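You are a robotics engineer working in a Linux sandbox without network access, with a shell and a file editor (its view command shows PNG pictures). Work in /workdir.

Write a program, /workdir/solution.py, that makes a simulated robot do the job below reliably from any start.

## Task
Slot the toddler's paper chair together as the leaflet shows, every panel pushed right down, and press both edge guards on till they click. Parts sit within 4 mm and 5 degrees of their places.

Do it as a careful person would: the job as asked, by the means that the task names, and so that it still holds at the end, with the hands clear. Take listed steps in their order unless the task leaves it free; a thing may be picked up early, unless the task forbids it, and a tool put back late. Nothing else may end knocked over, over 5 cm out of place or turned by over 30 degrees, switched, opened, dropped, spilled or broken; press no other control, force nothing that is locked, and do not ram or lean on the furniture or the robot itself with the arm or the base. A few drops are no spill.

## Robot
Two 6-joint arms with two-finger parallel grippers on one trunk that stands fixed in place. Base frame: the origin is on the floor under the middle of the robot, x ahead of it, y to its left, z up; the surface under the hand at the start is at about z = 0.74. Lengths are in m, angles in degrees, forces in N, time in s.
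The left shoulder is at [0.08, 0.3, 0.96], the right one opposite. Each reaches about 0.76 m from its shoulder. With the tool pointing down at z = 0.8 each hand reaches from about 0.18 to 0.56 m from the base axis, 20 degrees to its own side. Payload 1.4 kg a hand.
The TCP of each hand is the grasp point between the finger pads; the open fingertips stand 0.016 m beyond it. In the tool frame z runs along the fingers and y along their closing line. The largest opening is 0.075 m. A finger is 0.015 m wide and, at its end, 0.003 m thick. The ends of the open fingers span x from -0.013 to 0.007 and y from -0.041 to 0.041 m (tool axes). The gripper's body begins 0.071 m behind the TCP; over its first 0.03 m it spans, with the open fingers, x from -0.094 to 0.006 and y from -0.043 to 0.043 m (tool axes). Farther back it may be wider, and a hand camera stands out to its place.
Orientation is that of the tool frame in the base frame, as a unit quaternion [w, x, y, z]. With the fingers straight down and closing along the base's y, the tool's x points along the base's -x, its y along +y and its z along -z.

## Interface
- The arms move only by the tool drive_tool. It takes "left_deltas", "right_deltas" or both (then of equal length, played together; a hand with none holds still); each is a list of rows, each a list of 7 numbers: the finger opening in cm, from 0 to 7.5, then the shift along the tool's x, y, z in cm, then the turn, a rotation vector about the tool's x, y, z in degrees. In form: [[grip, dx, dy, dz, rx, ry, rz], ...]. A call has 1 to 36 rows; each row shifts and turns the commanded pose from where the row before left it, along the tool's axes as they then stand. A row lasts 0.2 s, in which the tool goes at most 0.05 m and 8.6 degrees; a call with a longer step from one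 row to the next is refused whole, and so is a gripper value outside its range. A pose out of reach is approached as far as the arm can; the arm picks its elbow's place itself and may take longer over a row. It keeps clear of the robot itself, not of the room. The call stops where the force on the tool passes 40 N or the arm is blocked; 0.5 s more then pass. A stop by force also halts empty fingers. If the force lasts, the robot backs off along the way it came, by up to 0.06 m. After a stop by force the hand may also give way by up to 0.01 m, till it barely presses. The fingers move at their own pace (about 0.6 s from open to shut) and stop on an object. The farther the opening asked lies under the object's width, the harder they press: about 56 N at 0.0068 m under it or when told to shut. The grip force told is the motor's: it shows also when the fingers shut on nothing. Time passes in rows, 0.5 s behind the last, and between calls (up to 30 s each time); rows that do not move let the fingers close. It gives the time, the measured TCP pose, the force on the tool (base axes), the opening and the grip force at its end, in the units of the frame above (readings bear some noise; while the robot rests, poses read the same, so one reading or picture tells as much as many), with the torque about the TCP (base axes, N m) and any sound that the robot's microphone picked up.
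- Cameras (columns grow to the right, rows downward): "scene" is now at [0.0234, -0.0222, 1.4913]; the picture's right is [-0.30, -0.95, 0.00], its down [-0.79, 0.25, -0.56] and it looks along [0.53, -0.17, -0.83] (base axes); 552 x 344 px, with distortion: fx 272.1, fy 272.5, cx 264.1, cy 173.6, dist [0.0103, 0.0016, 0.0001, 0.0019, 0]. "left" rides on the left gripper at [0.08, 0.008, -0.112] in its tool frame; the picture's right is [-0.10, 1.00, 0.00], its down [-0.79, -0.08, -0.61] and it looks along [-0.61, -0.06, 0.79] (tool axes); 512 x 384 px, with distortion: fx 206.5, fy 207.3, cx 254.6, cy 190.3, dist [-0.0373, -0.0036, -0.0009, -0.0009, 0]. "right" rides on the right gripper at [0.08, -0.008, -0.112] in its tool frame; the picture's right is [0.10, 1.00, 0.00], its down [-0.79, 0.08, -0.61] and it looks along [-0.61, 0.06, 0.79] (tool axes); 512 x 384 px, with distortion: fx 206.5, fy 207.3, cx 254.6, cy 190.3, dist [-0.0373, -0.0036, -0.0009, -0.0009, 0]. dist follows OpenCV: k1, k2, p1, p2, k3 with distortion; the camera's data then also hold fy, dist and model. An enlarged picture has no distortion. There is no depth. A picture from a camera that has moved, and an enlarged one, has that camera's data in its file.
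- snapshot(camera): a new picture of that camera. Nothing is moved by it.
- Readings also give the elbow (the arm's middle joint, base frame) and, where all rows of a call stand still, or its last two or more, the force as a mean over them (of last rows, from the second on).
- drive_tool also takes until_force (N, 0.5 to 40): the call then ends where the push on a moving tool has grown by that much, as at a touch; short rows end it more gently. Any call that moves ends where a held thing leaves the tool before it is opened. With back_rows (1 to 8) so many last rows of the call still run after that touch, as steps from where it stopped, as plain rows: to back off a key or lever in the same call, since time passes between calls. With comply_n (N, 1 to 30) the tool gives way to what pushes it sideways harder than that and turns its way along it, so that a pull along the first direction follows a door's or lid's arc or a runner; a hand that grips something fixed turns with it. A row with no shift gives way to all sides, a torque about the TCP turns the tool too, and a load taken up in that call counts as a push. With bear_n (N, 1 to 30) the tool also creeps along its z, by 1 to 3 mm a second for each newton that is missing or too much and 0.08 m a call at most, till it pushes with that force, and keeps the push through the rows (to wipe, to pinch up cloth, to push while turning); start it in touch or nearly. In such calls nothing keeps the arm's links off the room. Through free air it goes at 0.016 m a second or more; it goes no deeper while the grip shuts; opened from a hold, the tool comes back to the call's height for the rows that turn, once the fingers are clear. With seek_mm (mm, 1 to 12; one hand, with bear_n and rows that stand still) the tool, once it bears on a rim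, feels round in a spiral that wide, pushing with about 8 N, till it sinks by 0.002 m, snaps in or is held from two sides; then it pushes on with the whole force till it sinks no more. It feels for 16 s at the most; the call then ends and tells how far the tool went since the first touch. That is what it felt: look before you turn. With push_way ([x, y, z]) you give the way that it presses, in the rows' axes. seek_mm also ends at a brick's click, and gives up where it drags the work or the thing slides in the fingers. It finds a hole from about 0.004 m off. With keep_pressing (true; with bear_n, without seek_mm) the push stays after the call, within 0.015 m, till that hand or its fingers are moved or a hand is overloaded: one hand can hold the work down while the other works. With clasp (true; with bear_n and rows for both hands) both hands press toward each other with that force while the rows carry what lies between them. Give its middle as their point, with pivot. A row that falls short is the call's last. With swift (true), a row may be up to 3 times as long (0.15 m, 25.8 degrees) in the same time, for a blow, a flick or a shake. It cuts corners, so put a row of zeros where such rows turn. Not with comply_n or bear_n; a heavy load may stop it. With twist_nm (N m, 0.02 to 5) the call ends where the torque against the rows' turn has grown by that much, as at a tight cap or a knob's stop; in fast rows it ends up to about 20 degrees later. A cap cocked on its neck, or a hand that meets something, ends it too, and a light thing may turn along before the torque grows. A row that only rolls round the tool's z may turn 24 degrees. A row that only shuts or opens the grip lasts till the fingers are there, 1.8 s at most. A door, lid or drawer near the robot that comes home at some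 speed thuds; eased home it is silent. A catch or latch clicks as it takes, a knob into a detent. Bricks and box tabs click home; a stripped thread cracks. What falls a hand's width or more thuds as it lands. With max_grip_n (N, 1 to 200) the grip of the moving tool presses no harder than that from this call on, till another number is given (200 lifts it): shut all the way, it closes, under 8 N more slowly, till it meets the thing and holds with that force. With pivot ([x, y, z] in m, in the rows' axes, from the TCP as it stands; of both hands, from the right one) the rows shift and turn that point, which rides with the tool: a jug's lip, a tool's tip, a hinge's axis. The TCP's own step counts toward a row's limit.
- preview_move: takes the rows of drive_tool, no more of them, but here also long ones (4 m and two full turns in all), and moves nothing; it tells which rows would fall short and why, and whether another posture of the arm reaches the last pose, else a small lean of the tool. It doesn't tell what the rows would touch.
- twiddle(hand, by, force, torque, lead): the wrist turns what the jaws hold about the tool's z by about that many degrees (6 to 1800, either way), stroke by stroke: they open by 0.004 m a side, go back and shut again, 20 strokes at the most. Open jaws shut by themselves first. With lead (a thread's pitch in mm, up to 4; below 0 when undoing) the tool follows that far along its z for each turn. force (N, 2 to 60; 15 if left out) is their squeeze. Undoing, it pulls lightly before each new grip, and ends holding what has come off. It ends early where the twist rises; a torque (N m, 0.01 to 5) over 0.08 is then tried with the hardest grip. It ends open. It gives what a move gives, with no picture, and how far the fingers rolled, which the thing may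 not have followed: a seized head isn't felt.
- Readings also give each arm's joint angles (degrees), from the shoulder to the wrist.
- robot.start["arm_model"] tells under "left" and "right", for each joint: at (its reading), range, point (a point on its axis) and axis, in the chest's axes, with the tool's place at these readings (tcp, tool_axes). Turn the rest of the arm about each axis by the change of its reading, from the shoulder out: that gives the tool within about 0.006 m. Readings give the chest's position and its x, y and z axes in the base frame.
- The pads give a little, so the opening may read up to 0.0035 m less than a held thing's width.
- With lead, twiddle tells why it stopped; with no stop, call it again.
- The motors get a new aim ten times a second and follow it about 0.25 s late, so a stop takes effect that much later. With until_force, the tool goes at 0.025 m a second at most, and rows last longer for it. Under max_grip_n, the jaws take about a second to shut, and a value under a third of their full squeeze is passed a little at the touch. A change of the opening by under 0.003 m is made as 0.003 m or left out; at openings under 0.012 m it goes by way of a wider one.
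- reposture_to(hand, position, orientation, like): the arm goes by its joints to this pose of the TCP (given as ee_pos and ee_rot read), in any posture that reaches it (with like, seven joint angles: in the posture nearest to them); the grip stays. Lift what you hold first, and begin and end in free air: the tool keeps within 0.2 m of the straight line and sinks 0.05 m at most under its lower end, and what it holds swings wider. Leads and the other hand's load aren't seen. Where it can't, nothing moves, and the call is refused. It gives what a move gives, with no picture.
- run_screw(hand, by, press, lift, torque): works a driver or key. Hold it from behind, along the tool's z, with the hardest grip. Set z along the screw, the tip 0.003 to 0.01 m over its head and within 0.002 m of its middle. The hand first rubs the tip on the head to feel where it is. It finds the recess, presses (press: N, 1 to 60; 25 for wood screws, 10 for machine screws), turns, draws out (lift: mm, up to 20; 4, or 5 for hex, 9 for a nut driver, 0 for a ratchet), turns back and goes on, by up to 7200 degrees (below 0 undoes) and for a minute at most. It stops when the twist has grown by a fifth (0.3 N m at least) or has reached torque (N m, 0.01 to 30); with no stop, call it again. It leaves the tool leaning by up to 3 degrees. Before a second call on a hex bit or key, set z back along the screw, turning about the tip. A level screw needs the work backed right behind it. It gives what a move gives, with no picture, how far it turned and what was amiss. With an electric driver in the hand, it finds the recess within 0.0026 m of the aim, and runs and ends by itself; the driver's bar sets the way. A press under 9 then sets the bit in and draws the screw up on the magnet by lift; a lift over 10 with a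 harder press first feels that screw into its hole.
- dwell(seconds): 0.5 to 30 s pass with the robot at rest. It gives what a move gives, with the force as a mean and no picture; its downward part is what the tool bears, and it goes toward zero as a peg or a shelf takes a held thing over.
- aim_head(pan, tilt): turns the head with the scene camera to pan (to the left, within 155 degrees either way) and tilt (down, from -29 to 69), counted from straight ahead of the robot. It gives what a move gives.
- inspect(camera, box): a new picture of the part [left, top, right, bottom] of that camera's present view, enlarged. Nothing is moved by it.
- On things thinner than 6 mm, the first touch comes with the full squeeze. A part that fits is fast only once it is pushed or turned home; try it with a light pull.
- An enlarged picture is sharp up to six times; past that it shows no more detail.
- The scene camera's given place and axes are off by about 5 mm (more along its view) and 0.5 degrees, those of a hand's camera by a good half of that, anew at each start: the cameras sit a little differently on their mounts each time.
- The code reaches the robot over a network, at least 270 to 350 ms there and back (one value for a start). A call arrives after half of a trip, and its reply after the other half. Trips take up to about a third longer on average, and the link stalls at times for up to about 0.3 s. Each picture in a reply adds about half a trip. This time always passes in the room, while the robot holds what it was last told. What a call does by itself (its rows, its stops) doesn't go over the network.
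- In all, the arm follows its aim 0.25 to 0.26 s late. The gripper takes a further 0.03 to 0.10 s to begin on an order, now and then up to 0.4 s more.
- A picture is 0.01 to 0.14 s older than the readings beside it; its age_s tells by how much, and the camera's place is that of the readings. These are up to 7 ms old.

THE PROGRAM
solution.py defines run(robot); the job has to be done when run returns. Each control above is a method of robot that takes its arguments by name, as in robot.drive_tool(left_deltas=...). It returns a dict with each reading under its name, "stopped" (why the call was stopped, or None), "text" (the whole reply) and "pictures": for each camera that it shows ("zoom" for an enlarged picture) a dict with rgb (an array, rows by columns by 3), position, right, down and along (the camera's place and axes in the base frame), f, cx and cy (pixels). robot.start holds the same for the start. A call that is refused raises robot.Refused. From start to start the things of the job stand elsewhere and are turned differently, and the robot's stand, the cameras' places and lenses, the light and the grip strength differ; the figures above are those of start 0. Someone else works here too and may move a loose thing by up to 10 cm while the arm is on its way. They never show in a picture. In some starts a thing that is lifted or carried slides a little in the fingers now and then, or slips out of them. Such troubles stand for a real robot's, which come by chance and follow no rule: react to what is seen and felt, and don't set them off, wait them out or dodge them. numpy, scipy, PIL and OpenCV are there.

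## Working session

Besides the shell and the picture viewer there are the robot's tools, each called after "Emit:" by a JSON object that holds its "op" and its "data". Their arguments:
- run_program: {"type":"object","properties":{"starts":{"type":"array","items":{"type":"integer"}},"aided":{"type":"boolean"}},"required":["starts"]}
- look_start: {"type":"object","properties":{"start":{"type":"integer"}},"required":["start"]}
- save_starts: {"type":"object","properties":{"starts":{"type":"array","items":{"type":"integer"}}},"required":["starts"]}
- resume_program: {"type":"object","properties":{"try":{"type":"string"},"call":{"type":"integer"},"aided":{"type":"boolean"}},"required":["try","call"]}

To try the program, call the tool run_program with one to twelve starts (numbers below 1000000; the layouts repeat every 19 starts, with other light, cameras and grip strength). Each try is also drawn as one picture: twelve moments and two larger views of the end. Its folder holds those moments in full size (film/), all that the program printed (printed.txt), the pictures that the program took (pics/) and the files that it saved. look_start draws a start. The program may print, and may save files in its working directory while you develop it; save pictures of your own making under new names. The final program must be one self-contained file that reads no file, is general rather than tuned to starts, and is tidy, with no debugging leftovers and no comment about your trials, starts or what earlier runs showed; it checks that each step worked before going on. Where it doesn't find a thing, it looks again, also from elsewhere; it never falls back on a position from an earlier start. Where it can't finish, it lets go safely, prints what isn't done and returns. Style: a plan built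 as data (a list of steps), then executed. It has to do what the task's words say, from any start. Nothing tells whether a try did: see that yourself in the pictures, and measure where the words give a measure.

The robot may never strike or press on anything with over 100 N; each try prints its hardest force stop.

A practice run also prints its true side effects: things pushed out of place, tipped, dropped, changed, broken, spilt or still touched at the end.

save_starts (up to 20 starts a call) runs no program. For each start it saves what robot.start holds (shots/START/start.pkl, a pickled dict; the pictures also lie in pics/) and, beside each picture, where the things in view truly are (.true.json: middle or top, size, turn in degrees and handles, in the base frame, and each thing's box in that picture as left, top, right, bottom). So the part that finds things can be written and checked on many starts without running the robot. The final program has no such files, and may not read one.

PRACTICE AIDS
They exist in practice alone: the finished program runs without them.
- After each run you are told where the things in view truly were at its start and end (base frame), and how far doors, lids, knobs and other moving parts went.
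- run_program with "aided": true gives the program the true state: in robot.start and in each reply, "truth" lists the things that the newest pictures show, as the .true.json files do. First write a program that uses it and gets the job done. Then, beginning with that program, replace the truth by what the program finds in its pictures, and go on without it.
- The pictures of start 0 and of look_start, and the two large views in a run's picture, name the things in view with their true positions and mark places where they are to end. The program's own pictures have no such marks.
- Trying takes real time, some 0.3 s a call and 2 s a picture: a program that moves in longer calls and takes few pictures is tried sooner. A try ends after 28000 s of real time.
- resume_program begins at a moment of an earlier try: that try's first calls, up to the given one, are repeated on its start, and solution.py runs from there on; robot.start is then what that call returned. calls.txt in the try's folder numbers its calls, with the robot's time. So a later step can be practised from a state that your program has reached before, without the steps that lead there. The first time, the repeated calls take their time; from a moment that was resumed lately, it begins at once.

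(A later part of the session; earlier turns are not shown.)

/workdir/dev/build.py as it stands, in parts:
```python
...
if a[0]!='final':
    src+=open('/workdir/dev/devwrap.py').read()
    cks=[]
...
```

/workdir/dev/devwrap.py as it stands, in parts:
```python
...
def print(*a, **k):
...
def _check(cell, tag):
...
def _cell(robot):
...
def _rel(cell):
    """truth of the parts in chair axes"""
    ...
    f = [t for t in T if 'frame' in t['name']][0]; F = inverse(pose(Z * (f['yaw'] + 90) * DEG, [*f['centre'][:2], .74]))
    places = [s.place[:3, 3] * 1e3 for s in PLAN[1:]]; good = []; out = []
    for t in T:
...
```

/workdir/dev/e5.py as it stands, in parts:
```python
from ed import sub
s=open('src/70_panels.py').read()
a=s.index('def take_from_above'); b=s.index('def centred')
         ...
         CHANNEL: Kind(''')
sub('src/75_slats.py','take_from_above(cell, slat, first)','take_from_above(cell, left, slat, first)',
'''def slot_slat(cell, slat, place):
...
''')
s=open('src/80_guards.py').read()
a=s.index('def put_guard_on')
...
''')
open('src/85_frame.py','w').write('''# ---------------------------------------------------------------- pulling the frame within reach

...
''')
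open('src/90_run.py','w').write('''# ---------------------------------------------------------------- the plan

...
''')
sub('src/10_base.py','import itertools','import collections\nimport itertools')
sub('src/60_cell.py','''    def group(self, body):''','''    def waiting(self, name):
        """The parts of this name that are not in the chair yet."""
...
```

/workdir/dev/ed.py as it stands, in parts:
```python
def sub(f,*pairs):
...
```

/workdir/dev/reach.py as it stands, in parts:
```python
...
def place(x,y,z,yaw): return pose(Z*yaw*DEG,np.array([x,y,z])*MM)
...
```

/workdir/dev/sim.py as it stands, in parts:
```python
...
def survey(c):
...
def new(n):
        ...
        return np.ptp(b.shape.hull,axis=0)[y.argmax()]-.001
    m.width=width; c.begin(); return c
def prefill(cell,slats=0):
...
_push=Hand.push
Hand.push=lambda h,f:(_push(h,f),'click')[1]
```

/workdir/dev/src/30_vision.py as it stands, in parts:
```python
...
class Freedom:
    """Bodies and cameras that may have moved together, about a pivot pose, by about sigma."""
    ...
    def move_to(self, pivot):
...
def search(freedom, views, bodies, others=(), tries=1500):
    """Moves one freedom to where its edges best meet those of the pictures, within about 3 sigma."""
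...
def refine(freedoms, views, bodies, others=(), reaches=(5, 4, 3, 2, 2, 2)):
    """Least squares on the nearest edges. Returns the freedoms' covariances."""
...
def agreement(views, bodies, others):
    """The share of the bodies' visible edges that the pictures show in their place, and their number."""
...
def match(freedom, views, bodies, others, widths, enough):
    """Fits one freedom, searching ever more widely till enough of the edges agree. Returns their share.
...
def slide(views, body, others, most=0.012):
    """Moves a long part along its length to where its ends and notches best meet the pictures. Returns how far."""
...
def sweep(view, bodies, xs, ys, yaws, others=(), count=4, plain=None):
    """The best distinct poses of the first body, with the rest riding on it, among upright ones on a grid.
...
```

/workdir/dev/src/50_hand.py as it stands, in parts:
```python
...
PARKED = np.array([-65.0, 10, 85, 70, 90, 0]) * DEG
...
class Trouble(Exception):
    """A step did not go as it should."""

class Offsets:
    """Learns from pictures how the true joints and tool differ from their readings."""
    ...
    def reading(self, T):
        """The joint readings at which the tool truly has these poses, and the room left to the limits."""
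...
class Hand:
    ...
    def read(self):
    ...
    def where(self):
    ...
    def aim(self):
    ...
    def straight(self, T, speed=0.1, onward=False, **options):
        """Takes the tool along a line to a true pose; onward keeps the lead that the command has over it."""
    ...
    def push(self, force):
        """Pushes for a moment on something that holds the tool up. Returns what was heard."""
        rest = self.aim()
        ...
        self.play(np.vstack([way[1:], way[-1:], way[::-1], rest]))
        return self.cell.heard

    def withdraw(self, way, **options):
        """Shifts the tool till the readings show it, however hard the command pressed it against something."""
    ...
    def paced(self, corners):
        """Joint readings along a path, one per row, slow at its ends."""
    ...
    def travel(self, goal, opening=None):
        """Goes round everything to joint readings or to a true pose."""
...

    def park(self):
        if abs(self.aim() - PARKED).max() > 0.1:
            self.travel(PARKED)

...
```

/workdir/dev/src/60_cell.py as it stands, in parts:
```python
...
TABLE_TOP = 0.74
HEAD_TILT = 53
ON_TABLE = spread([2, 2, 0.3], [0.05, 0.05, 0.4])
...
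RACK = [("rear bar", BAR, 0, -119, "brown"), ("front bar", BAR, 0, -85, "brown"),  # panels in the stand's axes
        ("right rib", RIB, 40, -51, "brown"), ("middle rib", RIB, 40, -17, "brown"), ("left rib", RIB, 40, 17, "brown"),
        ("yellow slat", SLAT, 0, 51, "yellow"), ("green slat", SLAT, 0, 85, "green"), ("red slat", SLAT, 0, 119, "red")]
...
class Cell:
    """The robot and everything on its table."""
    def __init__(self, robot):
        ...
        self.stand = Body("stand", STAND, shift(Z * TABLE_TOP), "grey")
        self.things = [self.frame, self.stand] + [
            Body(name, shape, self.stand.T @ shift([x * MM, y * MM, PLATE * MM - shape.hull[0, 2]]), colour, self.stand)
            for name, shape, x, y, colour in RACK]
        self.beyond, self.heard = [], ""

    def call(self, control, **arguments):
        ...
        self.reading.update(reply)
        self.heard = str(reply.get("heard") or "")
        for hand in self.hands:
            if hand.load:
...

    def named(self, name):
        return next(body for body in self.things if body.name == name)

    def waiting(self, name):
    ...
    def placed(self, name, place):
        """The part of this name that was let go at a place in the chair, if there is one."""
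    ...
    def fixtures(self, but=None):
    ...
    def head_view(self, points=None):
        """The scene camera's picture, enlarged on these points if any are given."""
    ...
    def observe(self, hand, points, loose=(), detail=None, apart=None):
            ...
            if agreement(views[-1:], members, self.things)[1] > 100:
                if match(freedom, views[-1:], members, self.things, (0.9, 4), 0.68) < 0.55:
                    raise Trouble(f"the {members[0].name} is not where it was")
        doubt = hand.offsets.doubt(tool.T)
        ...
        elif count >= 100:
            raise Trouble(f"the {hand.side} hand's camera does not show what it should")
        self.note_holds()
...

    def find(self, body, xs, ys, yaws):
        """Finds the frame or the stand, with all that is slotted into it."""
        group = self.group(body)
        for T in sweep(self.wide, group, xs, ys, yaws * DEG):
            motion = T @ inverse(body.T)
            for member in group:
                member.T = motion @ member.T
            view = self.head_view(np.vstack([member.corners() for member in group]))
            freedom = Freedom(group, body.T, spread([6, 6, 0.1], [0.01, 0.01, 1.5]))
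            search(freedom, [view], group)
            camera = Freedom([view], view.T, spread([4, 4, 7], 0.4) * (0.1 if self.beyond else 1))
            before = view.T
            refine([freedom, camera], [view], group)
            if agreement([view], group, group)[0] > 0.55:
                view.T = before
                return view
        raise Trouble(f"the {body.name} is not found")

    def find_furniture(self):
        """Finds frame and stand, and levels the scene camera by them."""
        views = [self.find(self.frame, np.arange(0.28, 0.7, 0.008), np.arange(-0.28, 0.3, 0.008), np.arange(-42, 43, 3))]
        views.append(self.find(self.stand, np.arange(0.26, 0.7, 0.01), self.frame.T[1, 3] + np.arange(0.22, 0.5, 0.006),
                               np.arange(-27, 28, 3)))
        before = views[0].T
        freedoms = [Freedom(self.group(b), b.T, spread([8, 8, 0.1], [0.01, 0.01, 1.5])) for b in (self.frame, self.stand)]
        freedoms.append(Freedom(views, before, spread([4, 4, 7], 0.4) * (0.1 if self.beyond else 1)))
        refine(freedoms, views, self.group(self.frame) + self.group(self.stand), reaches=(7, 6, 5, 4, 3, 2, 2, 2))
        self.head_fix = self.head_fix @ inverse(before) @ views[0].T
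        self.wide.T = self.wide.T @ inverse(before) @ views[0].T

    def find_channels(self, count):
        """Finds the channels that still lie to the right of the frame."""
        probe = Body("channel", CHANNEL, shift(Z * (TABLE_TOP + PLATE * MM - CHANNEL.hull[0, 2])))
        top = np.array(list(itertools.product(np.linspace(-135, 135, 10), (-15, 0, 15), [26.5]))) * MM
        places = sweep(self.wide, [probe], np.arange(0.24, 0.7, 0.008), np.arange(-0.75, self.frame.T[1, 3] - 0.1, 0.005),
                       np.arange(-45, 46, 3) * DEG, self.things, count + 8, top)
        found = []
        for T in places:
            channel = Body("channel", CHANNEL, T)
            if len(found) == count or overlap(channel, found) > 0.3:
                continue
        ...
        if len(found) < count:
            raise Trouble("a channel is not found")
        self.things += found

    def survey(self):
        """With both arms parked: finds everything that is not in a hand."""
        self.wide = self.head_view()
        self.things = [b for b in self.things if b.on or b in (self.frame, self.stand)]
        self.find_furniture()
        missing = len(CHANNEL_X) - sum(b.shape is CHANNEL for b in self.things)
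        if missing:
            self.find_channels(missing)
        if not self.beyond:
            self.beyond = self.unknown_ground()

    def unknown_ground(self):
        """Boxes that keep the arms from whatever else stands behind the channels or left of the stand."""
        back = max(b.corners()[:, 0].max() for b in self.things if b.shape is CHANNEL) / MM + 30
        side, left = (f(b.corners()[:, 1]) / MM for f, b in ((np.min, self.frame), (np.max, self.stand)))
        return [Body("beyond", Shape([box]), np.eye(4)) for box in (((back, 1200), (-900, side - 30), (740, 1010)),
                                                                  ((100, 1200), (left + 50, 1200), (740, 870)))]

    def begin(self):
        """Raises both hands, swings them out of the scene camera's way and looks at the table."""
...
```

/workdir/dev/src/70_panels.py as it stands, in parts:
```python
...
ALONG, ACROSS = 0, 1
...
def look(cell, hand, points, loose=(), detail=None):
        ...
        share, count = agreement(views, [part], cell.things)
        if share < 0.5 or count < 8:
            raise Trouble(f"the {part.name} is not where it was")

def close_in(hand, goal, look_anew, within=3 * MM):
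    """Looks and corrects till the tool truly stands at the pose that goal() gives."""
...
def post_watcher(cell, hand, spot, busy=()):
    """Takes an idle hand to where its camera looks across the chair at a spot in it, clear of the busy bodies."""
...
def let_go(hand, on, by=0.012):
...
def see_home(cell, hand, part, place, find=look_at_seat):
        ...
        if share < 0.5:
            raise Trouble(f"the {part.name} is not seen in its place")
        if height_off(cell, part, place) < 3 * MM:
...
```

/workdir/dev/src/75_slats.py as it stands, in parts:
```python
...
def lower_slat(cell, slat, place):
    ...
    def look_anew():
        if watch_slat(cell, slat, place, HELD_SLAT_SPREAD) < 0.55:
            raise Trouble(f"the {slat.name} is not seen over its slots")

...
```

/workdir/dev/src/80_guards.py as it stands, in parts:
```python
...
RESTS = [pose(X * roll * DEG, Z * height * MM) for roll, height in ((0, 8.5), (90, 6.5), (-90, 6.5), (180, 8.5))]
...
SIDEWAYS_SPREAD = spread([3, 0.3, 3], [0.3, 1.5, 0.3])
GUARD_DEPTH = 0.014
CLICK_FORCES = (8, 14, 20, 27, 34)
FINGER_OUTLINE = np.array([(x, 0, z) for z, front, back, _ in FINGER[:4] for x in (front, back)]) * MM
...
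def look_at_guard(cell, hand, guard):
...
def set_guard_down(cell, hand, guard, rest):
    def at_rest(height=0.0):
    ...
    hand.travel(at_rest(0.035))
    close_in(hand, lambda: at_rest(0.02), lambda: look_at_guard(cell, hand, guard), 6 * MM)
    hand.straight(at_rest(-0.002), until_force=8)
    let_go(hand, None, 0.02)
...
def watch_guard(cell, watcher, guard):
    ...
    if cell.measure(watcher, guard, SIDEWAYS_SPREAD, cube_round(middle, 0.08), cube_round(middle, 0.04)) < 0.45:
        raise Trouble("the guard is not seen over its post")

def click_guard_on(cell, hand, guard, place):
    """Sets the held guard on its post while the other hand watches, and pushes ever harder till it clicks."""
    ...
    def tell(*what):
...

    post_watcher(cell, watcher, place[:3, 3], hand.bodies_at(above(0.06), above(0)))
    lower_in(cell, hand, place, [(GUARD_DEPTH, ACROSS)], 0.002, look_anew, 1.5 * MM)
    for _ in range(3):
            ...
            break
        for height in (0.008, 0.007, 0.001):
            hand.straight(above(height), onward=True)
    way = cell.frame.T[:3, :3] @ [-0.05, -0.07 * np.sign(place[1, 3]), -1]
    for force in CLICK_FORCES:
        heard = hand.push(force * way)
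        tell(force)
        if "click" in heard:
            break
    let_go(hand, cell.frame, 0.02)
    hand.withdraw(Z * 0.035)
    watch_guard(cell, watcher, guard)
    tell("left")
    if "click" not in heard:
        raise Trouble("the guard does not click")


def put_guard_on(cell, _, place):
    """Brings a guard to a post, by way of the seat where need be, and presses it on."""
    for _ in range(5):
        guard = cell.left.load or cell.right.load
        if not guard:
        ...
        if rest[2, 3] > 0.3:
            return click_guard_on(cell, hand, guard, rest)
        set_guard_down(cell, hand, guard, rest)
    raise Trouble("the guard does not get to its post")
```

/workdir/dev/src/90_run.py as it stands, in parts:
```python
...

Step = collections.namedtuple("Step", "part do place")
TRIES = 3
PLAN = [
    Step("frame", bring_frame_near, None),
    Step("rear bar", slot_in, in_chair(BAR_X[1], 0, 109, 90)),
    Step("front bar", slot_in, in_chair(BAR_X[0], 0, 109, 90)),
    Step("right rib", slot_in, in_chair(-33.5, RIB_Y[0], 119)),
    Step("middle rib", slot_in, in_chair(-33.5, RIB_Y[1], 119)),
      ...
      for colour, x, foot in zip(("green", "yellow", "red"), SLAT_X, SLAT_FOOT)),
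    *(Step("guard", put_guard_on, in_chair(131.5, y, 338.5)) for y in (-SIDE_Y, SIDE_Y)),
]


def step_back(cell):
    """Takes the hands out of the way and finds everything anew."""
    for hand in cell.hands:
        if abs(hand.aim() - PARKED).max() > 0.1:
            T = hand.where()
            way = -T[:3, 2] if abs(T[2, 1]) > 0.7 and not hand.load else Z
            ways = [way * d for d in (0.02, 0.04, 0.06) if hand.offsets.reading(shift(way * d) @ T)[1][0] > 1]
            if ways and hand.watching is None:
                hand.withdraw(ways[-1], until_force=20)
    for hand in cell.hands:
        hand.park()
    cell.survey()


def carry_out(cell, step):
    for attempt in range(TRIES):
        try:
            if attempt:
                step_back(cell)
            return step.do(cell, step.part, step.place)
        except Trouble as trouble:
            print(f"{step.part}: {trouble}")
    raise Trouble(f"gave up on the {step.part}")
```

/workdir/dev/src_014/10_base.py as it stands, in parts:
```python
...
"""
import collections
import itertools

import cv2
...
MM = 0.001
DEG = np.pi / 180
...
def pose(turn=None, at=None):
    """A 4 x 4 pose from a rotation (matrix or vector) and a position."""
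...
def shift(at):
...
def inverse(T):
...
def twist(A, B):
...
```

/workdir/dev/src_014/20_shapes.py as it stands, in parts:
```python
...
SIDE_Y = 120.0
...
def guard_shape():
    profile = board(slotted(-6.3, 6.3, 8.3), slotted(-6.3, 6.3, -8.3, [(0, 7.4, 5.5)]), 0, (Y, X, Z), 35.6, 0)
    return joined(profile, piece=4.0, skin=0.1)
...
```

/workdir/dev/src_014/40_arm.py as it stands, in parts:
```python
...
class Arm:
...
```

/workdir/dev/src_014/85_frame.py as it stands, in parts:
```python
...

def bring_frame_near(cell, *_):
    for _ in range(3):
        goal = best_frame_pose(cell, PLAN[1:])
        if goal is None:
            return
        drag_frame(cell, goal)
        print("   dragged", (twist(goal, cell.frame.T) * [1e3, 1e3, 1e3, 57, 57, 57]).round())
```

```bash
cd /workdir/dev
python3 - <<'E'
from ed import sub
def cut(s,a,b,new):
    i=s.index(a); j=s.index(b,i) if b else len(s); return s[:i]+new+s[j:]
sub('src/20_shapes.py','[(0, 7.4, 5.5)]','[(0, 7.2, 4.3)]')
sub('src/50_hand.py','''class Offsets:''','''class Unclear(Trouble):
    """The pictures do not show what they should."""


class Offsets:''',
'''        """Pushes for a moment on something that holds the tool up. Returns what was heard."""''','''        """Pushes for a moment on something that holds the tool up."""''',
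'''        return self.cell.heard
''','')
sub('src/60_cell.py','''        self.heard = str(reply.get("heard") or "")
''','''        self.heard += str(reply.get("heard") or "")
''',
'''raise Trouble(f"the {members[0].name} is not where it was")''','''raise Unclear(f"the {members[0].name} is not where it was")''',
'''raise Trouble(f"the {hand.side} hand's camera''','''raise Unclear(f"the {hand.side} hand's camera''',
'''self.things, (0.9, 4), 0.68) < 0.55:''','''self.things, (0.9, 4), 0.68) < (0.55 if members[1:] else 0.45):''',
'HEAD_TILT = 53','HEAD_AIMS = (0, 53), (-8, 48), (8, 58)')
s=open('src/60_cell.py').read()
s=cut(s,'    def find(self, body','    def find_channels','''    def find(self, body, xs, ys, yaws):
        """Finds the frame or the stand, with all that is slotted into it. Returns the view that shows it."""
        group = self.group(body)

        def candidates():
            if self.beyond:
                yield body.T, 0.68
            yield from ((T, 0.55) for T in sweep(self.wide, group, xs, ys, yaws * DEG))

        for T, enough in candidates():
            freedom = Freedom(group, body.T, ON_TABLE)
            freedom.move_to(T)
            view = self.head_view(np.vstack([member.corners() for member in group]))
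            before, fine = view.T, Freedom(group, body.T, spread([6, 6, 0.1], [0.01, 0.01, 1.5]))
            search(fine, [view], group, self.things)
            refine([fine, Freedom([view], view.T, self.head_spread())], [view], group, self.things if self.beyond else ())
            if agreement([view], group, self.things if self.beyond else group)[0] > enough:
                view.T = before
                return view
            Freedom(group, body.T, ON_TABLE).move_to(freedom.home)
        if self.beyond and group == [self.stand]:
            return self.head_view(body.corners())
        raise Unclear(f"the {body.name} is not found")

    def head_spread(self):
        return spread([4, 4, 7], 0.4) * (0.1 if self.beyond else 1)

    def find_furniture(self):
        """Finds frame and stand, and levels the scene camera by them."""
        views = [self.find(self.frame, np.arange(0.28, 0.7, 0.008), np.arange(-0.28, 0.3, 0.008), np.arange(-42, 43, 3))]
        views.append(self.find(self.stand, np.arange(0.26, 0.7, 0.01), self.frame.T[1, 3] + np.arange(0.22, 0.5, 0.006),
                               np.arange(-27, 28, 3)))
        before = views[0].T
        freedoms = [Freedom(self.group(b), b.T, spread([8, 8, 0.1], [0.01, 0.01, 1.5])) for b in (self.frame, self.stand)]
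        freedoms.append(Freedom(views, before, self.head_spread()))
        refine(freedoms, views, self.group(self.frame) + self.group(self.stand), reaches=(7, 6, 5, 4, 3, 2, 2, 2))
        self.head_fix = self.head_fix @ inverse(before) @ views[0].T
        self.wide.T = self.wide.T @ inverse(before) @ views[0].T

    def find_panels(self):
        """Looks in the stand for the panels that have been lost from a hand."""
        for panel in self.racked():
            if not any(body.name == panel.name for body in self.things):
                view = self.head_view(panel.corners())
                slide([view], panel, [panel, *self.things], 0.06)
                if match(Freedom([panel], panel.T, spread([4, 2, 1], [3, 0.5, 0.5])), [view], [panel], self.things, (1, 2), 0.75) > 0.65:
                    self.things.append(panel)

''')
s=s.replace('search(fine, [view], group, self.things)','search(fine, [view], group)').replace('[view], group, self.things if self.beyond else ())','[view], group)')
s=cut(s,'    def survey(self)','    def unknown_ground','''    def survey(self):
        """With both arms parked: finds everything that is not in a hand, with the head turned otherwise if need be."""
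        for pan, tilt in HEAD_AIMS:
            self.call("aim_head", pan=pan, tilt=tilt)
            self.wide = self.head_view()
            self.things = [b for b in self.things if b.on or b in (self.frame, self.stand)]
            try:
                self.find_furniture()
                self.find_panels()
                self.find_channels(len(CHANNEL_X) - sum(b.shape is CHANNEL for b in self.things))
                self.beyond = self.beyond or self.unknown_ground()
                return
            except Unclear:
                if (pan, tilt) == HEAD_AIMS[-1]:
                    raise

''')
s=cut(s,'    def begin(self)',None,'''    def open_view(self):
        """Raises both hands and swings them out of the scene camera's way."""
        rows = {}
        for hand in self.hands:
            raised = hand.arm.solve(shift(Z * 0.12) @ hand.command)[0][0]
            rows[hand.side + "_deltas"] = hand.rows(hand.paced([hand.aim(), raised, PARKED]))
        length = max(map(len, rows.values()))
        self.call("drive_tool", **{k: r + [[r[-1][0], 0, 0, 0, 0, 0, 0]] * (length - len(r)) for k, r in rows.items()})


''')
s=s.replace('''        """Finds the channels that still lie to the right of the frame."""
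''','''        """Finds the channels that still lie to the right of the frame."""
        if not count:
            return
''').replace('raise Trouble("a channel is not found")','raise Unclear("a channel is not found")')
s=s.replace('''        self.things = [self.frame, self.stand] + [
            Body(name, shape, self.stand.T @ shift([x * MM, y * MM, PLATE * MM - shape.hull[0, 2]]), colour, self.stand)
            for name, shape, x, y, colour in RACK]
''','''        self.things = [self.frame, self.stand, *self.racked()]
''')
s=s.replace('''    def named(self, name):
        return next(body for body in self.things if body.name == name)
''','''    def racked(self):
        """The panels as the stand holds them."""
        return [Body(name, shape, self.stand.T @ shift([x * MM, y * MM, PLATE * MM - shape.hull[0, 2]]), colour, self.stand)
                for name, shape, x, y, colour in RACK]
''')
open('src/60_cell.py','w').write(s)

sub('src/70_panels.py','''        if share < 0.5 or count < 8:
            raise Trouble(''','''        if share < (0.4 if part is hand.load else 0.5) or count < 8:
            raise Unclear(''','raise Trouble(f"the {part.name} is not seen in its place")','raise Unclear(f"the {part.name} is not seen in its place")')
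sub('src/75_slats.py','raise Trouble(f"the {slat.name} is not seen over','raise Unclear(f"the {slat.name} is not seen over')
s=open('src/80_guards.py').read()
s=s.replace('GUARD_DEPTH = 0.014','GUARD_DEPTH = 0.012').replace('(8, 14, 20, 27, 34)','(15, 24, 32, 40, 48)')
s=s.replace('''    close_in(hand, lambda: at_rest(0.02), lambda: look_at_guard(cell, hand, guard), 6 * MM)
''','''    with contextlib.suppress(Unclear):
        close_in(hand, lambda: at_rest(0.02), lambda: look_at_guard(cell, hand, guard), 6 * MM)
''')
s=s.replace('raise Trouble("the guard is not seen over its post")','raise Unclear("the guard is not seen over its post")')
s=s.replace('''[(GUARD_DEPTH, ACROSS)], 0.002, look_anew, 1.5 * MM)''','''[(GUARD_DEPTH, ACROSS)], 0.001, look_anew, 1.5 * MM)''')
s=s.replace('''    post_watcher(cell, watcher, place[:3, 3], hand''','''    cell.heard = ""
    post_watcher(cell, watcher, place[:3, 3], hand''')
s=s.replace('''(0.008, 0.007, 0.001)''','(0.006, 0.005, 0)')
s=cut(s,'    for force in CLICK_FORCES:','def put_guard_on','''    for force in CLICK_FORCES:
        hand.push(force * way)
        tell(force)
        if "snap" in cell.heard or "click" in cell.heard:
            let_go(hand, cell.frame, 0.02)
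            guard.T = cell.frame.T @ place
            return hand.withdraw(Z * 0.035)
    raise Trouble("the guard does not click")


''')
s=s.replace('''    for _ in range(5):
        guard = cell.left.load''','''    for _ in range(6):
        if cell.placed("guard", place):
            return
        guard = cell.left.load''')
s=s.replace('''            return click_guard_on(cell, hand, guard, rest)
        set_guard_down(cell, hand, guard, rest)
''','''            click_guard_on(cell, hand, guard, rest)
        else:
            set_guard_down(cell, hand, guard, rest)
''')
open('src/80_guards.py','w').write(s)
sub('src/10_base.py','import collections\n','import collections\nimport contextlib\n')
sub('src/85_frame.py','''def bring_frame_near(cell, *_):
    for _ in range(3):
        goal = best_frame_pose(cell, PLAN[1:])''','''def bring_frame_near(cell, *_):
    """Looks the table over, and draws the frame nearer if some place in it is out of reach."""
    if not cell.beyond:
        cell.survey()
    for _ in range(3):
        goal = best_frame_pose(cell, [step for step in PLAN if step.place is not None])''')
s=open('src/90_run.py').read()
s=s.replace('''Step = collections''','''def check_chair(cell, *_):
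    """With the hands clear, looks whether every part that shows is still in its place."""
    for hand in cell.hands:
        hand.park()
    cell.survey()
    for step in PLAN[1:-1]:
        part = cell.placed(step.part, step.place)
        if part.shape in (BAR, RIB):
            continue
        view, before = cell.head_view(part.corners()), part.T
        share = match(Freedom([part], part.T, spread([1, 1, 2], 0.6)), [view], [part], cell.things, (0.3, 1), 0.8)
        print("   checked", step.part, round(share, 2), (twist(before, part.T) * [1e3, 1e3, 1e3, 57, 57, 57]).round(1))
        if share < 0.45:
            raise Unclear(f"the {step.part} is not seen in its place")


Step = collections''').replace('338.5','340.5').replace('TRIES = 3','TRIES = 4')
s=s.replace('''(-SIDE_Y, SIDE_Y)),
]''','''(-SIDE_Y, SIDE_Y)),
    Step("whole chair", check_chair, None),
]''')
s=cut(s,'def step_back(',None,'''def step_back(cell):
    """Takes the hands out of the way: upward, but backward from astride a slat."""
    for hand in cell.hands:
        if not hand.parked() and hand.watching is None:
            T = hand.where()
            way = -T[:3, 2] if abs(T[2, 1]) > 0.7 and not hand.load else Z
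            ways = [way * d for d in (0.02, 0.04, 0.06) if hand.offsets.reading(shift(way * d) @ T)[1][0] > 1]
            if ways:
                hand.withdraw(ways[-1], until_force=20)
    for hand in sorted(cell.hands, key=lambda hand: hand.watching is None):
        hand.park()


def set_aside(cell, hand):
    """Puts what a hand still holds down on a free part of the table."""
    part = hand.load
    places = np.array([pose(Z * yaw * DEG, [x, y, 0]) @ pose(rest[:3, :3]) for rest in (RESTS[0], part.T) for x, y, yaw in itertools.product(
        np.arange(0.26, 0.6, 0.04), np.arange(-0.6, 0.6, 0.04), range(0, 360, 30))])
    places[:, 2, 3] = TABLE_TOP + 0.015 - carried(places, part.shape.corners)[..., 2].min(1)
    obstacles, poses = cell.fixtures(part), places @ inverse(hand.hold)
    ease = np.minimum(hand.ease((poses, hand.width + 0.012, obstacles)),
                      clearance(carried(places, part.shape.balls), part.shape.balls[:, 3], obstacles) / MM)
    if ease.max() < 0:
        raise Trouble(f"no free place is found for the {part.name}")
    hand.travel(raised(poses[ease.argmax()], 0.02))
    hand.straight(raised(poses[ease.argmax()], -0.015), until_force=8)
    let_go(hand, None)


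def carry_out(cell, step):
    """Does a step; after a trouble, steps back, finds everything anew and tries again."""
    for attempt in range(TRIES):
        try:
            if attempt:
                step_back(cell)
                cell.survey()
            step.do(cell, step.part, step.place)
            return True
        except (Trouble, ValueError) as trouble:
            print(f"{step.part}: {trouble}")
    return False


def give_up(cell, steps):
    for hand in cell.hands:
        with contextlib.suppress(Trouble, ValueError):
            step_back(cell)
            if hand.load:
                set_aside(cell, hand)
                step_back(cell)
    print("Not done:", ", ".join(step.part for step in steps))


def run(robot):
    cell = Cell(robot)
    cell.open_view()
    for index, step in enumerate(PLAN):
        if not carry_out(cell, step):
            return give_up(cell, PLAN[index:])
    print("The chair is slotted together and both guards have clicked on.")
''')
open('src/90_run.py','w').write(s)
sub('src/50_hand.py','''    def park(self):
        if abs(self.aim() - PARKED).max() > 0.1:
''','''    def parked(self):
        return abs(self.aim() - PARKED).max() < 0.1

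    def park(self):
        if not self.parked():
''')
sub('devwrap.py','for s in PLAN[1:]]','for s in PLAN[1:-1]]')
sub('sim.py','c.begin(); return c','c.open_view(); c.survey(); return c',"Hand.push=lambda h,f:(_push(h,f),'click')[1]","Hand.push=lambda h,f:(_push(h,f),setattr(h.cell,'heard','snap'))\nCell.named=lambda c,n:next(b for b in c.things if b.name==n)\nCell.head_view=lambda *a:None")
E
cat > x3.py <<'E'


def run(robot):
    cell=_cell(robot)
    try:
        if not _CK and not cell.beyond: cell.open_view()
        for k in range(getattr(cell,'next',0),len(PLAN)):
            print('   ####',k,PLAN[k].part)
            if not carry_out(cell,PLAN[k]):
                give_up(cell,PLAN[k:]); break
            cell.next=k+1; _check(cell,str(k))
        else: print('done')
    except Exception: print(_tb.format_exc()[-500:])
    _rel(cell)
E
cat t15.py t17.py | head -60
```

```text
from dv import *
def picview(run,n,cell):
    p=json.load(open('/workdir/runs/%s/pics/%03d_zoom.json'%(run,n))); p['rgb']=cv2.imread('/workdir/runs/%s/pics/%03d_zoom.png'%(run,n))[...,::-1].copy()
    return View(p,camera_pose(p)@cell.head_fix)
def crop(view,bodies,others,s=5,r=42):
    c=view.project(bodies[0].T[:3,3]).astype(int).clip(r,view.size-r); im=draw(view,bodies,others,s=s,gain=1.5)
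    return im[(c[1]-r)*s:(c[1]+r)*s,(c[0]-r)*s:(c[0]+r)*s]
if __name__=='__main__':
  run=sys.argv[1]; cell=loads(open('/workdir/runs/%s/ck_%s.pkl'%(run,sys.argv[2]),'rb').read()); cell.things=[b for b in cell.things if b.shape is not GUARD]; ims=[]
  for b in cell.things: b.shape.skin=getattr(b.shape,'skin',.004)
  for n in map(int,sys.argv[3:]):
    view=picview(run,n,cell)
    for pixels in green_spots(cell,view):
        t=time.time(); m,g=fit_guard(cell,view,spot_of(cell,view,pixels)); g=Body("guard",GUARD,g,"green"); print(round(m,2),g.T[:3,3],round(heading(g.T)/DEG),g.T[2,:3].round(),agreement([view],[g],cell.things),time.time()-t); ims.append(crop(view,[g],cell.things))
  mont(ims,4)
from t15 import *
ims=[]
for d in sorted(glob.glob('/workdir/runs/013_*')):
    run=os.path.basename(d); cell=loads(open(d+'/ck_begin.pkl','rb').read()); T=pickle.load(open(d+'/truth.pkl','rb'))
    if not T: T=[t for l in logs(run) for t in (l[3].get('truth') or []) if 'guard' in t['name']]
    n=int(sorted(glob.glob(d+'/pics/*zoom.png'))[-1].split('/')[-1][:3]); view=picview(run,n,cell); print(run,n,round(view.f))
    for pixels in green_spots(cell,view):
        m,g=fit_guard(cell,view,spot_of(cell,view,pixels)); g=Body("guard",GUARD,g,"green"); t=min(T,key=lambda t:np.linalg.norm(t['centre']-g.T[:3,3]))
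        slot=-g.T[:3,2]; sd=np.arctan2(slot[1],slot[0])/DEG
        print('  ',round(m,2),((g.T[:3,3]-t['centre'])*1e3).round(),'dyaw',round((heading(g.T)/DEG-t['yaw'])%180-90),'tilt',t['tilt'],g.T[2,:3].round(),'slot-yaw',round((sd-t['yaw']+90)%360-90) if t['tilt'] else '',np.round(agreement([view],[g],cell.things),2)); ims.append(crop(view,[g],cell.things,s=4,r=45))
mont(ims,4)
```

```bash
cd /workdir/dev; (python3 t17.py 2>&1 | grep -v fits | cut -c1-120 | tail -30 > /tmp/t17.txt &  sed -i 's/^n=int.*/n=int(sys.argv[1]); dv._cell=lambda r:new(n); dv._layout=lambda r:n%19; dv.PLAN[-1]=dv.PLAN[-1]._replace(do=lambda *a:None)/' t6.py; python3 t6.py 16 x3.py 2>&1 | grep -v 'lowered\|seated\|grip\|press\|####' | tail -30; wait); cat /tmp/t17.txt
```

```text
   frame 7.5 [-90. -45.   0.   0.   0.   0.]
   dragged [0. 0. 0. 0. 0. 0.]
   frame 10.0 False
   watch left [-11. 215. 109.] [-16.  15.  81.  49.  32. -72.] 0.3 20
   loose [-0.  0. 14. -0. -0. -0.]
   watch left [-11. 215. 109.] [-15.  24.  56.  64.  32. -71.] 0.7 20
   loose [-0.  0. 14. -0.  0. -0.]
   watch left [ -9. 150.  97.] [-21.  43.  58.  77.  24.  93.] 1.3 20
   loose [-0. -0. 14. -0. -0. -0.]
   move left 0.036 [ 0.    0.94 -0.34] [-0.115  0.03   0.168] 180 [0. 0. 1.]
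   move right 0.013 [-0.87  0.   -0.5 ] [ 0.132 -0.12   0.34 ] 180 [0. 0. 1.]
   watch left [-31. 363. 145.] [  -4.    1.   80.   47.   28. -105.] 7.3 20
   move left 0.036 [ 0.   -0.94 -0.34] [-0.06  -0.09   0.168] 60 [0. 0. 1.]
   move left 0.013 [-0.64  0.   -0.77] [0.132 0.12  0.34 ] 180 [0. 0. 1.]
   watch right [  24. -370.  133.] [  17.   11.   87.   11.   25. -103.] 3.1 20
done
013_start19 12 1481
   0.91 [ 1. -1.  0.] dyaw 18 tilt 90 [ 0. -1.  0.] slot-yaw 18 [ 0.91 44.  ]
   0.9 [ 0. -1.  0.] dyaw -8 tilt 90 [0. 1. 0.] slot-yaw -8 [ 0.69 67.  ]
013_start21 12 1355
   0.86 [-6.  0.  0.] dyaw 0 tilt 0 [0. 0. 1.] slot-yaw  [ 0.91 54.  ]
   0.66 [-6.  0.  2.] dyaw -8 tilt 90 [0. 0. 1.] slot-yaw -81 [ 0.4 35. ]
013_start23 12 1575
   0.91 [-6.  5.  0.] dyaw 9 tilt 90 [ 0. -1.  0.] slot-yaw 9 [ 0.8 55. ]
   0.89 [-5.  6.  0.] dyaw -1 tilt 0 [0. 0. 1.] slot-yaw  [ 0.94 54.  ]
013_start26 12 1287
   0.86 [4. 1. 0.] dyaw 68 tilt 90 [0. 1. 0.] slot-yaw 68 [ 0.71 69.  ]
   0.87 [4. 1. 0.] dyaw 0 tilt 0 [0. 0. 1.] slot-yaw  [ 0.87 54.  ]
013_start28 12 1760
   0.9 [-17.  -3.   0.] dyaw -20 tilt 90 [0. 1. 0.] slot-yaw -20 [ 0.71 59.  ]
   0.85 [-18.  -3.   0.] dyaw 0 tilt 0 [0. 0. 1.] slot-yaw  [ 0.96 55.  ]
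013_start32 12 1571
   0.87 [ 3. -5.  0.] dyaw 0 tilt 0 [0. 0. 1.] slot-yaw  [ 0.89 54.  ]
   0.92 [ 4. -4.  0.] dyaw 38 tilt 90 [ 0. -1.  0.] slot-yaw 218 [ 0.83 54.  ]
013_start33 12 1734
   0.92 [-1. -2.  0.] dyaw -41 tilt 90 [ 0. -1.  0.] slot-yaw -41 [ 0.98 44.  ]
   0.88 [-1. -2.  0.] dyaw -4 tilt 90 [ 0. -1.  0.] slot-yaw -4 [ 0.83 54.  ]
013_start35 12 1618
   0.91 [-2. -3.  0.] dyaw -80 tilt 90 [ 0. -1.  0.] slot-yaw -80 [ 0.85 54.  ]
   0.91 [-2. -3.  0.] dyaw 20 tilt 90 [ 0. -1.  0.] slot-yaw 20 [ 0.87 54.  ]
```

View /workdir/pics/m.png

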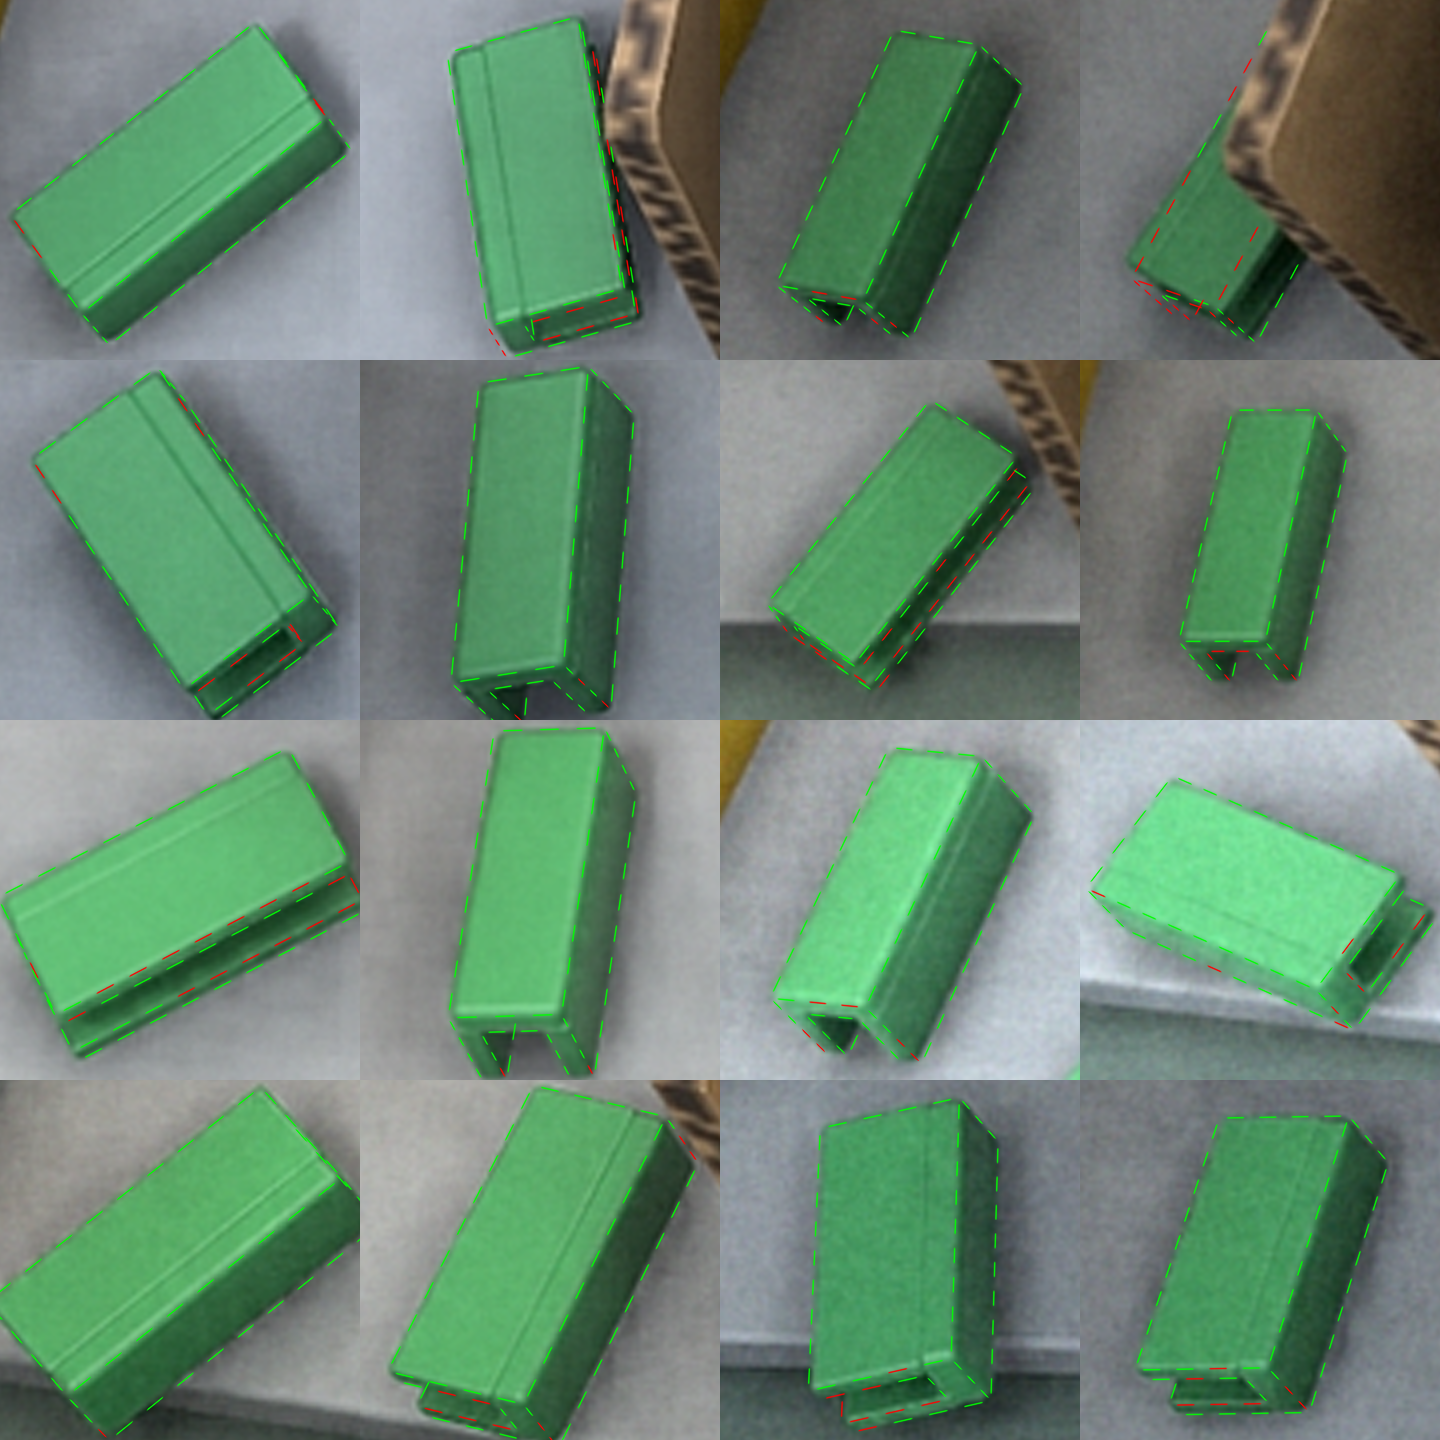

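```bash
cd /workdir/dev; python3 build.py x3.py; (nohup nice -n 19 sh -c 'for n in 0 1 2 3 4 5 6 8 9 10 11 12 13 14 15 17 18; do echo "=== $n"; python3 t6.py $n x3.py 2>&1 | grep -v "lowered\|seated\|grip\|press\|####\|loose\|dragged"; done' > /tmp/mock_all.txt 2>&1 &) ; sleep 1
```

```text
(no output)
```

Emit:
{"op": "run_program", "data": {"starts": [54,57,62,66], "aided": true}}

```text
start 54: the program ran to its end; ended at 513 s after 323 calls; force stops 0; side effects: none; picture: runs/016_start54/film.png
truly, at the start (base frame, m): toddler chair frame middle [0.493, 0.143, 0.912], turned -89.0 degrees; slotted cross bar middle [0.514, 0.347, 0.794], turned -1.0 degrees; slotted cross bar middle [0.513, 0.313, 0.794], turned -1.0 degrees; seat rib middle [0.556, 0.448, 0.784], turned -1.0 degrees; seat rib middle [0.555, 0.414, 0.784], turned -1.0 degrees; seat rib middle [0.554, 0.38, 0.784], turned -1.0 degrees; back slat middle [0.517, 0.517, 0.775], turned -1.0 degrees; back slat middle [0.517, 0.483, 0.775], turned -1.0 degrees; back slat middle [0.518, 0.551, 0.775], turned -1.0 degrees; seat channel middle [0.474, -0.103, 0.771], turned -173.0 degrees; seat channel middle [0.499, -0.223, 0.775], turned 1.0 degrees; seat channel middle [0.501, -0.295, 0.775], turned 1.0 degrees; seat channel middle [0.502, -0.367, 0.775], turned 1.0 degrees; edge guard middle [0.416, 0.433, 0.755], turned 71.0 degrees; edge guard middle [0.368, 0.394, 0.755], turned -176.0 degrees; seat board middle [0.5, -0.259, 0.744], turned -89.0 degrees
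truly, at the end (base frame, m): toddler chair frame middle [0.41, 0.099, 0.912], turned -87.0 degrees; slotted cross bar middle [0.302, 0.095, 0.849], turned -87.0 degrees; slotted cross bar middle [0.452, 0.101, 0.849], turned -87.0 degrees; seat rib middle [0.375, 0.158, 0.859], turned 3.0 degrees; seat rib middle [0.377, 0.098, 0.859], turned 3.0 degrees; seat rib middle [0.38, 0.038, 0.859], turned 3.0 degrees; back slat middle [0.517, 0.514, 0.775], turned -1.0 degrees; back slat middle [0.517, 0.48, 0.775], turned -1.0 degrees; back slat middle [0.518, 0.548, 0.775], turned -1.0 degrees; seat channel middle [0.302, 0.094, 0.874], turned -87.0 degrees; seat channel middle [0.499, -0.165, 0.773], turned -5.0 degrees; seat channel middle [0.502, -0.313, 0.775], turned 5.0 degrees; seat channel middle [0.503, -0.368, 0.775], turned 2.0 degrees; edge guard middle [0.415, 0.43, 0.755], turned 74.0 degrees; edge guard middle [0.368, 0.391, 0.755], turned -177.0 degrees; panel stand middle [0.515, 0.429, 0.752], turned -91.0 degrees
channel: the fingers did not close on the channel
channel: the fingers did not close on the channel
channel: the fingers did not close on the channel
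channel: the fingers did not close on the channel
channel: the fingers did not close on the channel
Not done: channel, channel, channel, green slat, yellow slat, red slat, guard, guard, whole chair
TRUE in place 6 worst 1.8 ; off: ['hannel [  75 -268   33] -8 90', ' guard [ 22 330  15] -19 90', ' guard [-27 294  15] 0 90']

start 57: the program ran to its end; ended at 1076 s after 686 calls; force stops 0; side effects: none; picture: runs/016_start57/film.png
truly, at the start (base frame, m): toddler chair frame middle [0.41, -0.103, 0.912], turned -81.0 degrees; slotted cross bar middle [0.401, 0.132, 0.794], turned -4.0 degrees; slotted cross bar middle [0.398, 0.098, 0.794], turned -4.0 degrees; seat rib middle [0.449, 0.231, 0.784], turned -4.0 degrees; seat rib middle [0.446, 0.197, 0.784], turned -4.0 degrees; seat rib middle [0.443, 0.163, 0.784], turned -4.0 degrees; back slat middle [0.414, 0.302, 0.775], turned -4.0 degrees; back slat middle [0.411, 0.268, 0.775], turned -4.0 degrees; back slat middle [0.417, 0.336, 0.775], turned -4.0 degrees; seat channel middle [0.406, -0.315, 0.775], turned -5.0 degrees; seat channel middle [0.4, -0.387, 0.775], turned -5.0 degrees; seat channel middle [0.393, -0.458, 0.775], turned -5.0 degrees; seat channel middle [0.386, -0.53, 0.775], turned -5.0 degrees; edge guard middle [0.277, 0.244, 0.755], turned 25.0 degrees; edge guard middle [0.278, 0.171, 0.755], turned -66.0 degrees; panel stand middle [0.408, 0.217, 0.752], turned -94.0 degrees
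truly, at the end (base frame, m): toddler chair frame middle [0.394, -0.085, 0.912], turned -89.0 degrees; slotted cross bar middle [0.286, -0.087, 0.849], turned -89.0 degrees; seat rib middle [0.359, -0.026, 0.859], turned 1.0 degrees; seat rib middle [0.36, -0.086, 0.859], turned 1.0 degrees; seat rib middle [0.361, -0.146, 0.859], turned 1.0 degrees; back slat middle [0.476, -0.084, 0.936], turned -89.0 degrees; back slat middle [0.498, -0.083, 0.99], turned -89.0 degrees; back slat middle [0.521, -0.083, 1.044], turned -89.0 degrees; seat channel middle [0.284, -0.088, 0.874], turned 91.0 degrees; seat channel middle [0.334, -0.086, 0.874], turned 91.0 degrees; seat channel middle [0.385, -0.086, 0.874], turned 91.0 degrees; seat channel middle [0.435, -0.085, 0.874], turned 91.0 degrees; edge guard middle [0.523, 0.037, 1.081], turned 90.0 degrees; edge guard middle [0.528, -0.203, 1.081], turned 91.0 degrees; seat board middle [0.396, -0.422, 0.744], turned -95.0 degrees; orange t-shirt middle [0.521, 0.618, 0.776], its own corners (two of the hem, then the upper outer ends) [[0.525, 0.539, 0.745], [0.517, 0.611, 0.745], [0.619, 0.667, 0.745], [0.444, 0.563, 0.745]], the middle of its top edge [0.543, 0.702, 0.749], 20% lying open
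done
TRUE in place 13 worst 1.9 ; off: []

start 62: the program ran to its end; ended at 225 s after 215 calls; force stops 0; side effects: none; picture: runs/016_start62/film.png
truly, at the start (base frame, m): toddler chair frame middle [0.481, 0.047, 0.912], turned -91.0 degrees; slotted cross bar middle [0.474, 0.299, 0.794], turned -14.0 degrees; slotted cross bar middle [0.466, 0.266, 0.794], turned -14.0 degrees; seat rib middle [0.537, 0.388, 0.784], turned -14.0 degrees; seat rib middle [0.529, 0.355, 0.784], turned -14.0 degrees; seat rib middle [0.521, 0.322, 0.784], turned -14.0 degrees; back slat middle [0.514, 0.464, 0.775], turned -14.0 degrees; back slat middle [0.506, 0.431, 0.775], turned -14.0 degrees; back slat middle [0.522, 0.497, 0.775], turned -14.0 degrees; seat channel middle [0.479, -0.132, 0.771], turned 5.0 degrees; seat channel middle [0.49, -0.249, 0.775], turned 0.0 degrees; seat channel middle [0.49, -0.321, 0.775], turned 0.0 degrees; seat channel middle [0.475, -0.438, 0.774], turned -22.0 degrees; edge guard middle [0.361, 0.424, 0.755], turned -159.0 degrees; edge guard middle [0.369, 0.375, 0.757], turned -104.0 degrees; seat board middle [0.49, -0.285, 0.744], turned -90.0 degrees
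truly, at the end (base frame, m): toddler chair frame middle [0.439, 0.063, 0.912], turned -88.0 degrees; slotted cross bar middle [0.474, 0.299, 0.794], turned -14.0 degrees; slotted cross bar middle [0.466, 0.266, 0.794], turned -14.0 degrees; seat rib middle [0.537, 0.388, 0.784], turned -14.0 degrees; seat rib middle [0.529, 0.355, 0.784], turned -14.0 degrees; seat rib middle [0.521, 0.322, 0.784], turned -14.0 degrees; back slat middle [0.514, 0.464, 0.775], turned -14.0 degrees; back slat middle [0.506, 0.431, 0.775], turned -14.0 degrees; back slat middle [0.522, 0.497, 0.775], turned -14.0 degrees; seat channel middle [0.479, -0.132, 0.771], turned 5.0 degrees; seat channel middle [0.49, -0.249, 0.775], turned 0.0 degrees; seat channel middle [0.49, -0.321, 0.775], turned 0.0 degrees; seat channel middle [0.475, -0.438, 0.774], turned -22.0 degrees; edge guard middle [0.361, 0.424, 0.755], turned -159.0 degrees; edge guard middle [0.369, 0.375, 0.757], turned -104.0 degrees
frame: a channel is not found
frame: a channel is not found
frame: a channel is not found
frame: a channel is not found
Not done: frame, rear bar, front bar, right rib, middle rib, left rib, channel, channel, channel, channel, green slat, yellow slat, red slat, guard, guard, whole chair
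TRUE in place 0 worst 0.0 ; off: [' guard [-65 364  15] 19 90']

start 66: the program ran to its end; ended at 1390 s after 770 calls; force stops 0; side effects: none; picture: runs/016_start66/film.png
truly, at the start (base frame, m): toddler chair frame middle [0.566, -0.082, 0.912], turned -89.0 degrees; slotted cross bar middle [0.528, 0.141, 0.794], turned 2.0 degrees; slotted cross bar middle [0.528, 0.107, 0.794], turned 2.0 degrees; seat rib middle [0.565, 0.244, 0.784], turned 2.0 degrees; seat rib middle [0.566, 0.21, 0.784], turned 2.0 degrees; seat rib middle [0.567, 0.176, 0.784], turned 2.0 degrees; back slat middle [0.523, 0.311, 0.775], turned 2.0 degrees; back slat middle [0.524, 0.277, 0.775], turned 2.0 degrees; back slat middle [0.522, 0.345, 0.775], turned 2.0 degrees; seat channel middle [0.569, -0.341, 0.775], turned -9.0 degrees; seat channel middle [0.558, -0.412, 0.775], turned -9.0 degrees; seat channel middle [0.547, -0.483, 0.775], turned -9.0 degrees; seat channel middle [0.536, -0.554, 0.775], turned -9.0 degrees; edge guard middle [0.405, 0.235, 0.757], turned -88.0 degrees; edge guard middle [0.394, 0.184, 0.755], turned -128.0 degrees; panel stand middle [0.525, 0.226, 0.752], turned -88.0 degrees
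truly, at the end (base frame, m): toddler chair frame middle [0.405, -0.089, 0.912], turned -86.0 degrees; slotted cross bar middle [0.298, -0.096, 0.849], turned -86.0 degrees; slotted cross bar middle [0.447, -0.086, 0.849], turned -86.0 degrees; seat rib middle [0.368, -0.032, 0.859], turned 4.0 degrees; seat rib middle [0.372, -0.092, 0.859], turned 4.0 degrees; seat rib middle [0.376, -0.152, 0.859], turned 4.0 degrees; back slat middle [0.487, -0.078, 0.952], turned -86.0 degrees; back slat middle [0.524, 0.277, 0.775], turned 2.0 degrees; back slat middle [0.522, 0.345, 0.775], turned 2.0 degrees; seat channel middle [0.298, -0.096, 0.873], turned 94.0 degrees; seat channel middle [0.348, -0.093, 0.873], turned 94.0 degrees; seat channel middle [0.397, -0.09, 0.873], turned 94.0 degrees; seat channel middle [0.447, -0.087, 0.874], turned 94.0 degrees; edge guard middle [0.405, 0.236, 0.757], turned -88.0 degrees; edge guard middle [0.394, 0.184, 0.755], turned -180.0 degrees
green slat: the green slat does not go right down
green slat: the green slat does not go right down
green slat: the green slat does not go right down
green slat: the green slat does not go right down
Not done: green slat, yellow slat, red slat, guard, guard, whole chair
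TRUE in place 9 worst 1.4 ; off: ['k slat [ 83   5 212] 0 0', ' guard [  8 273  15] -4 90']
```

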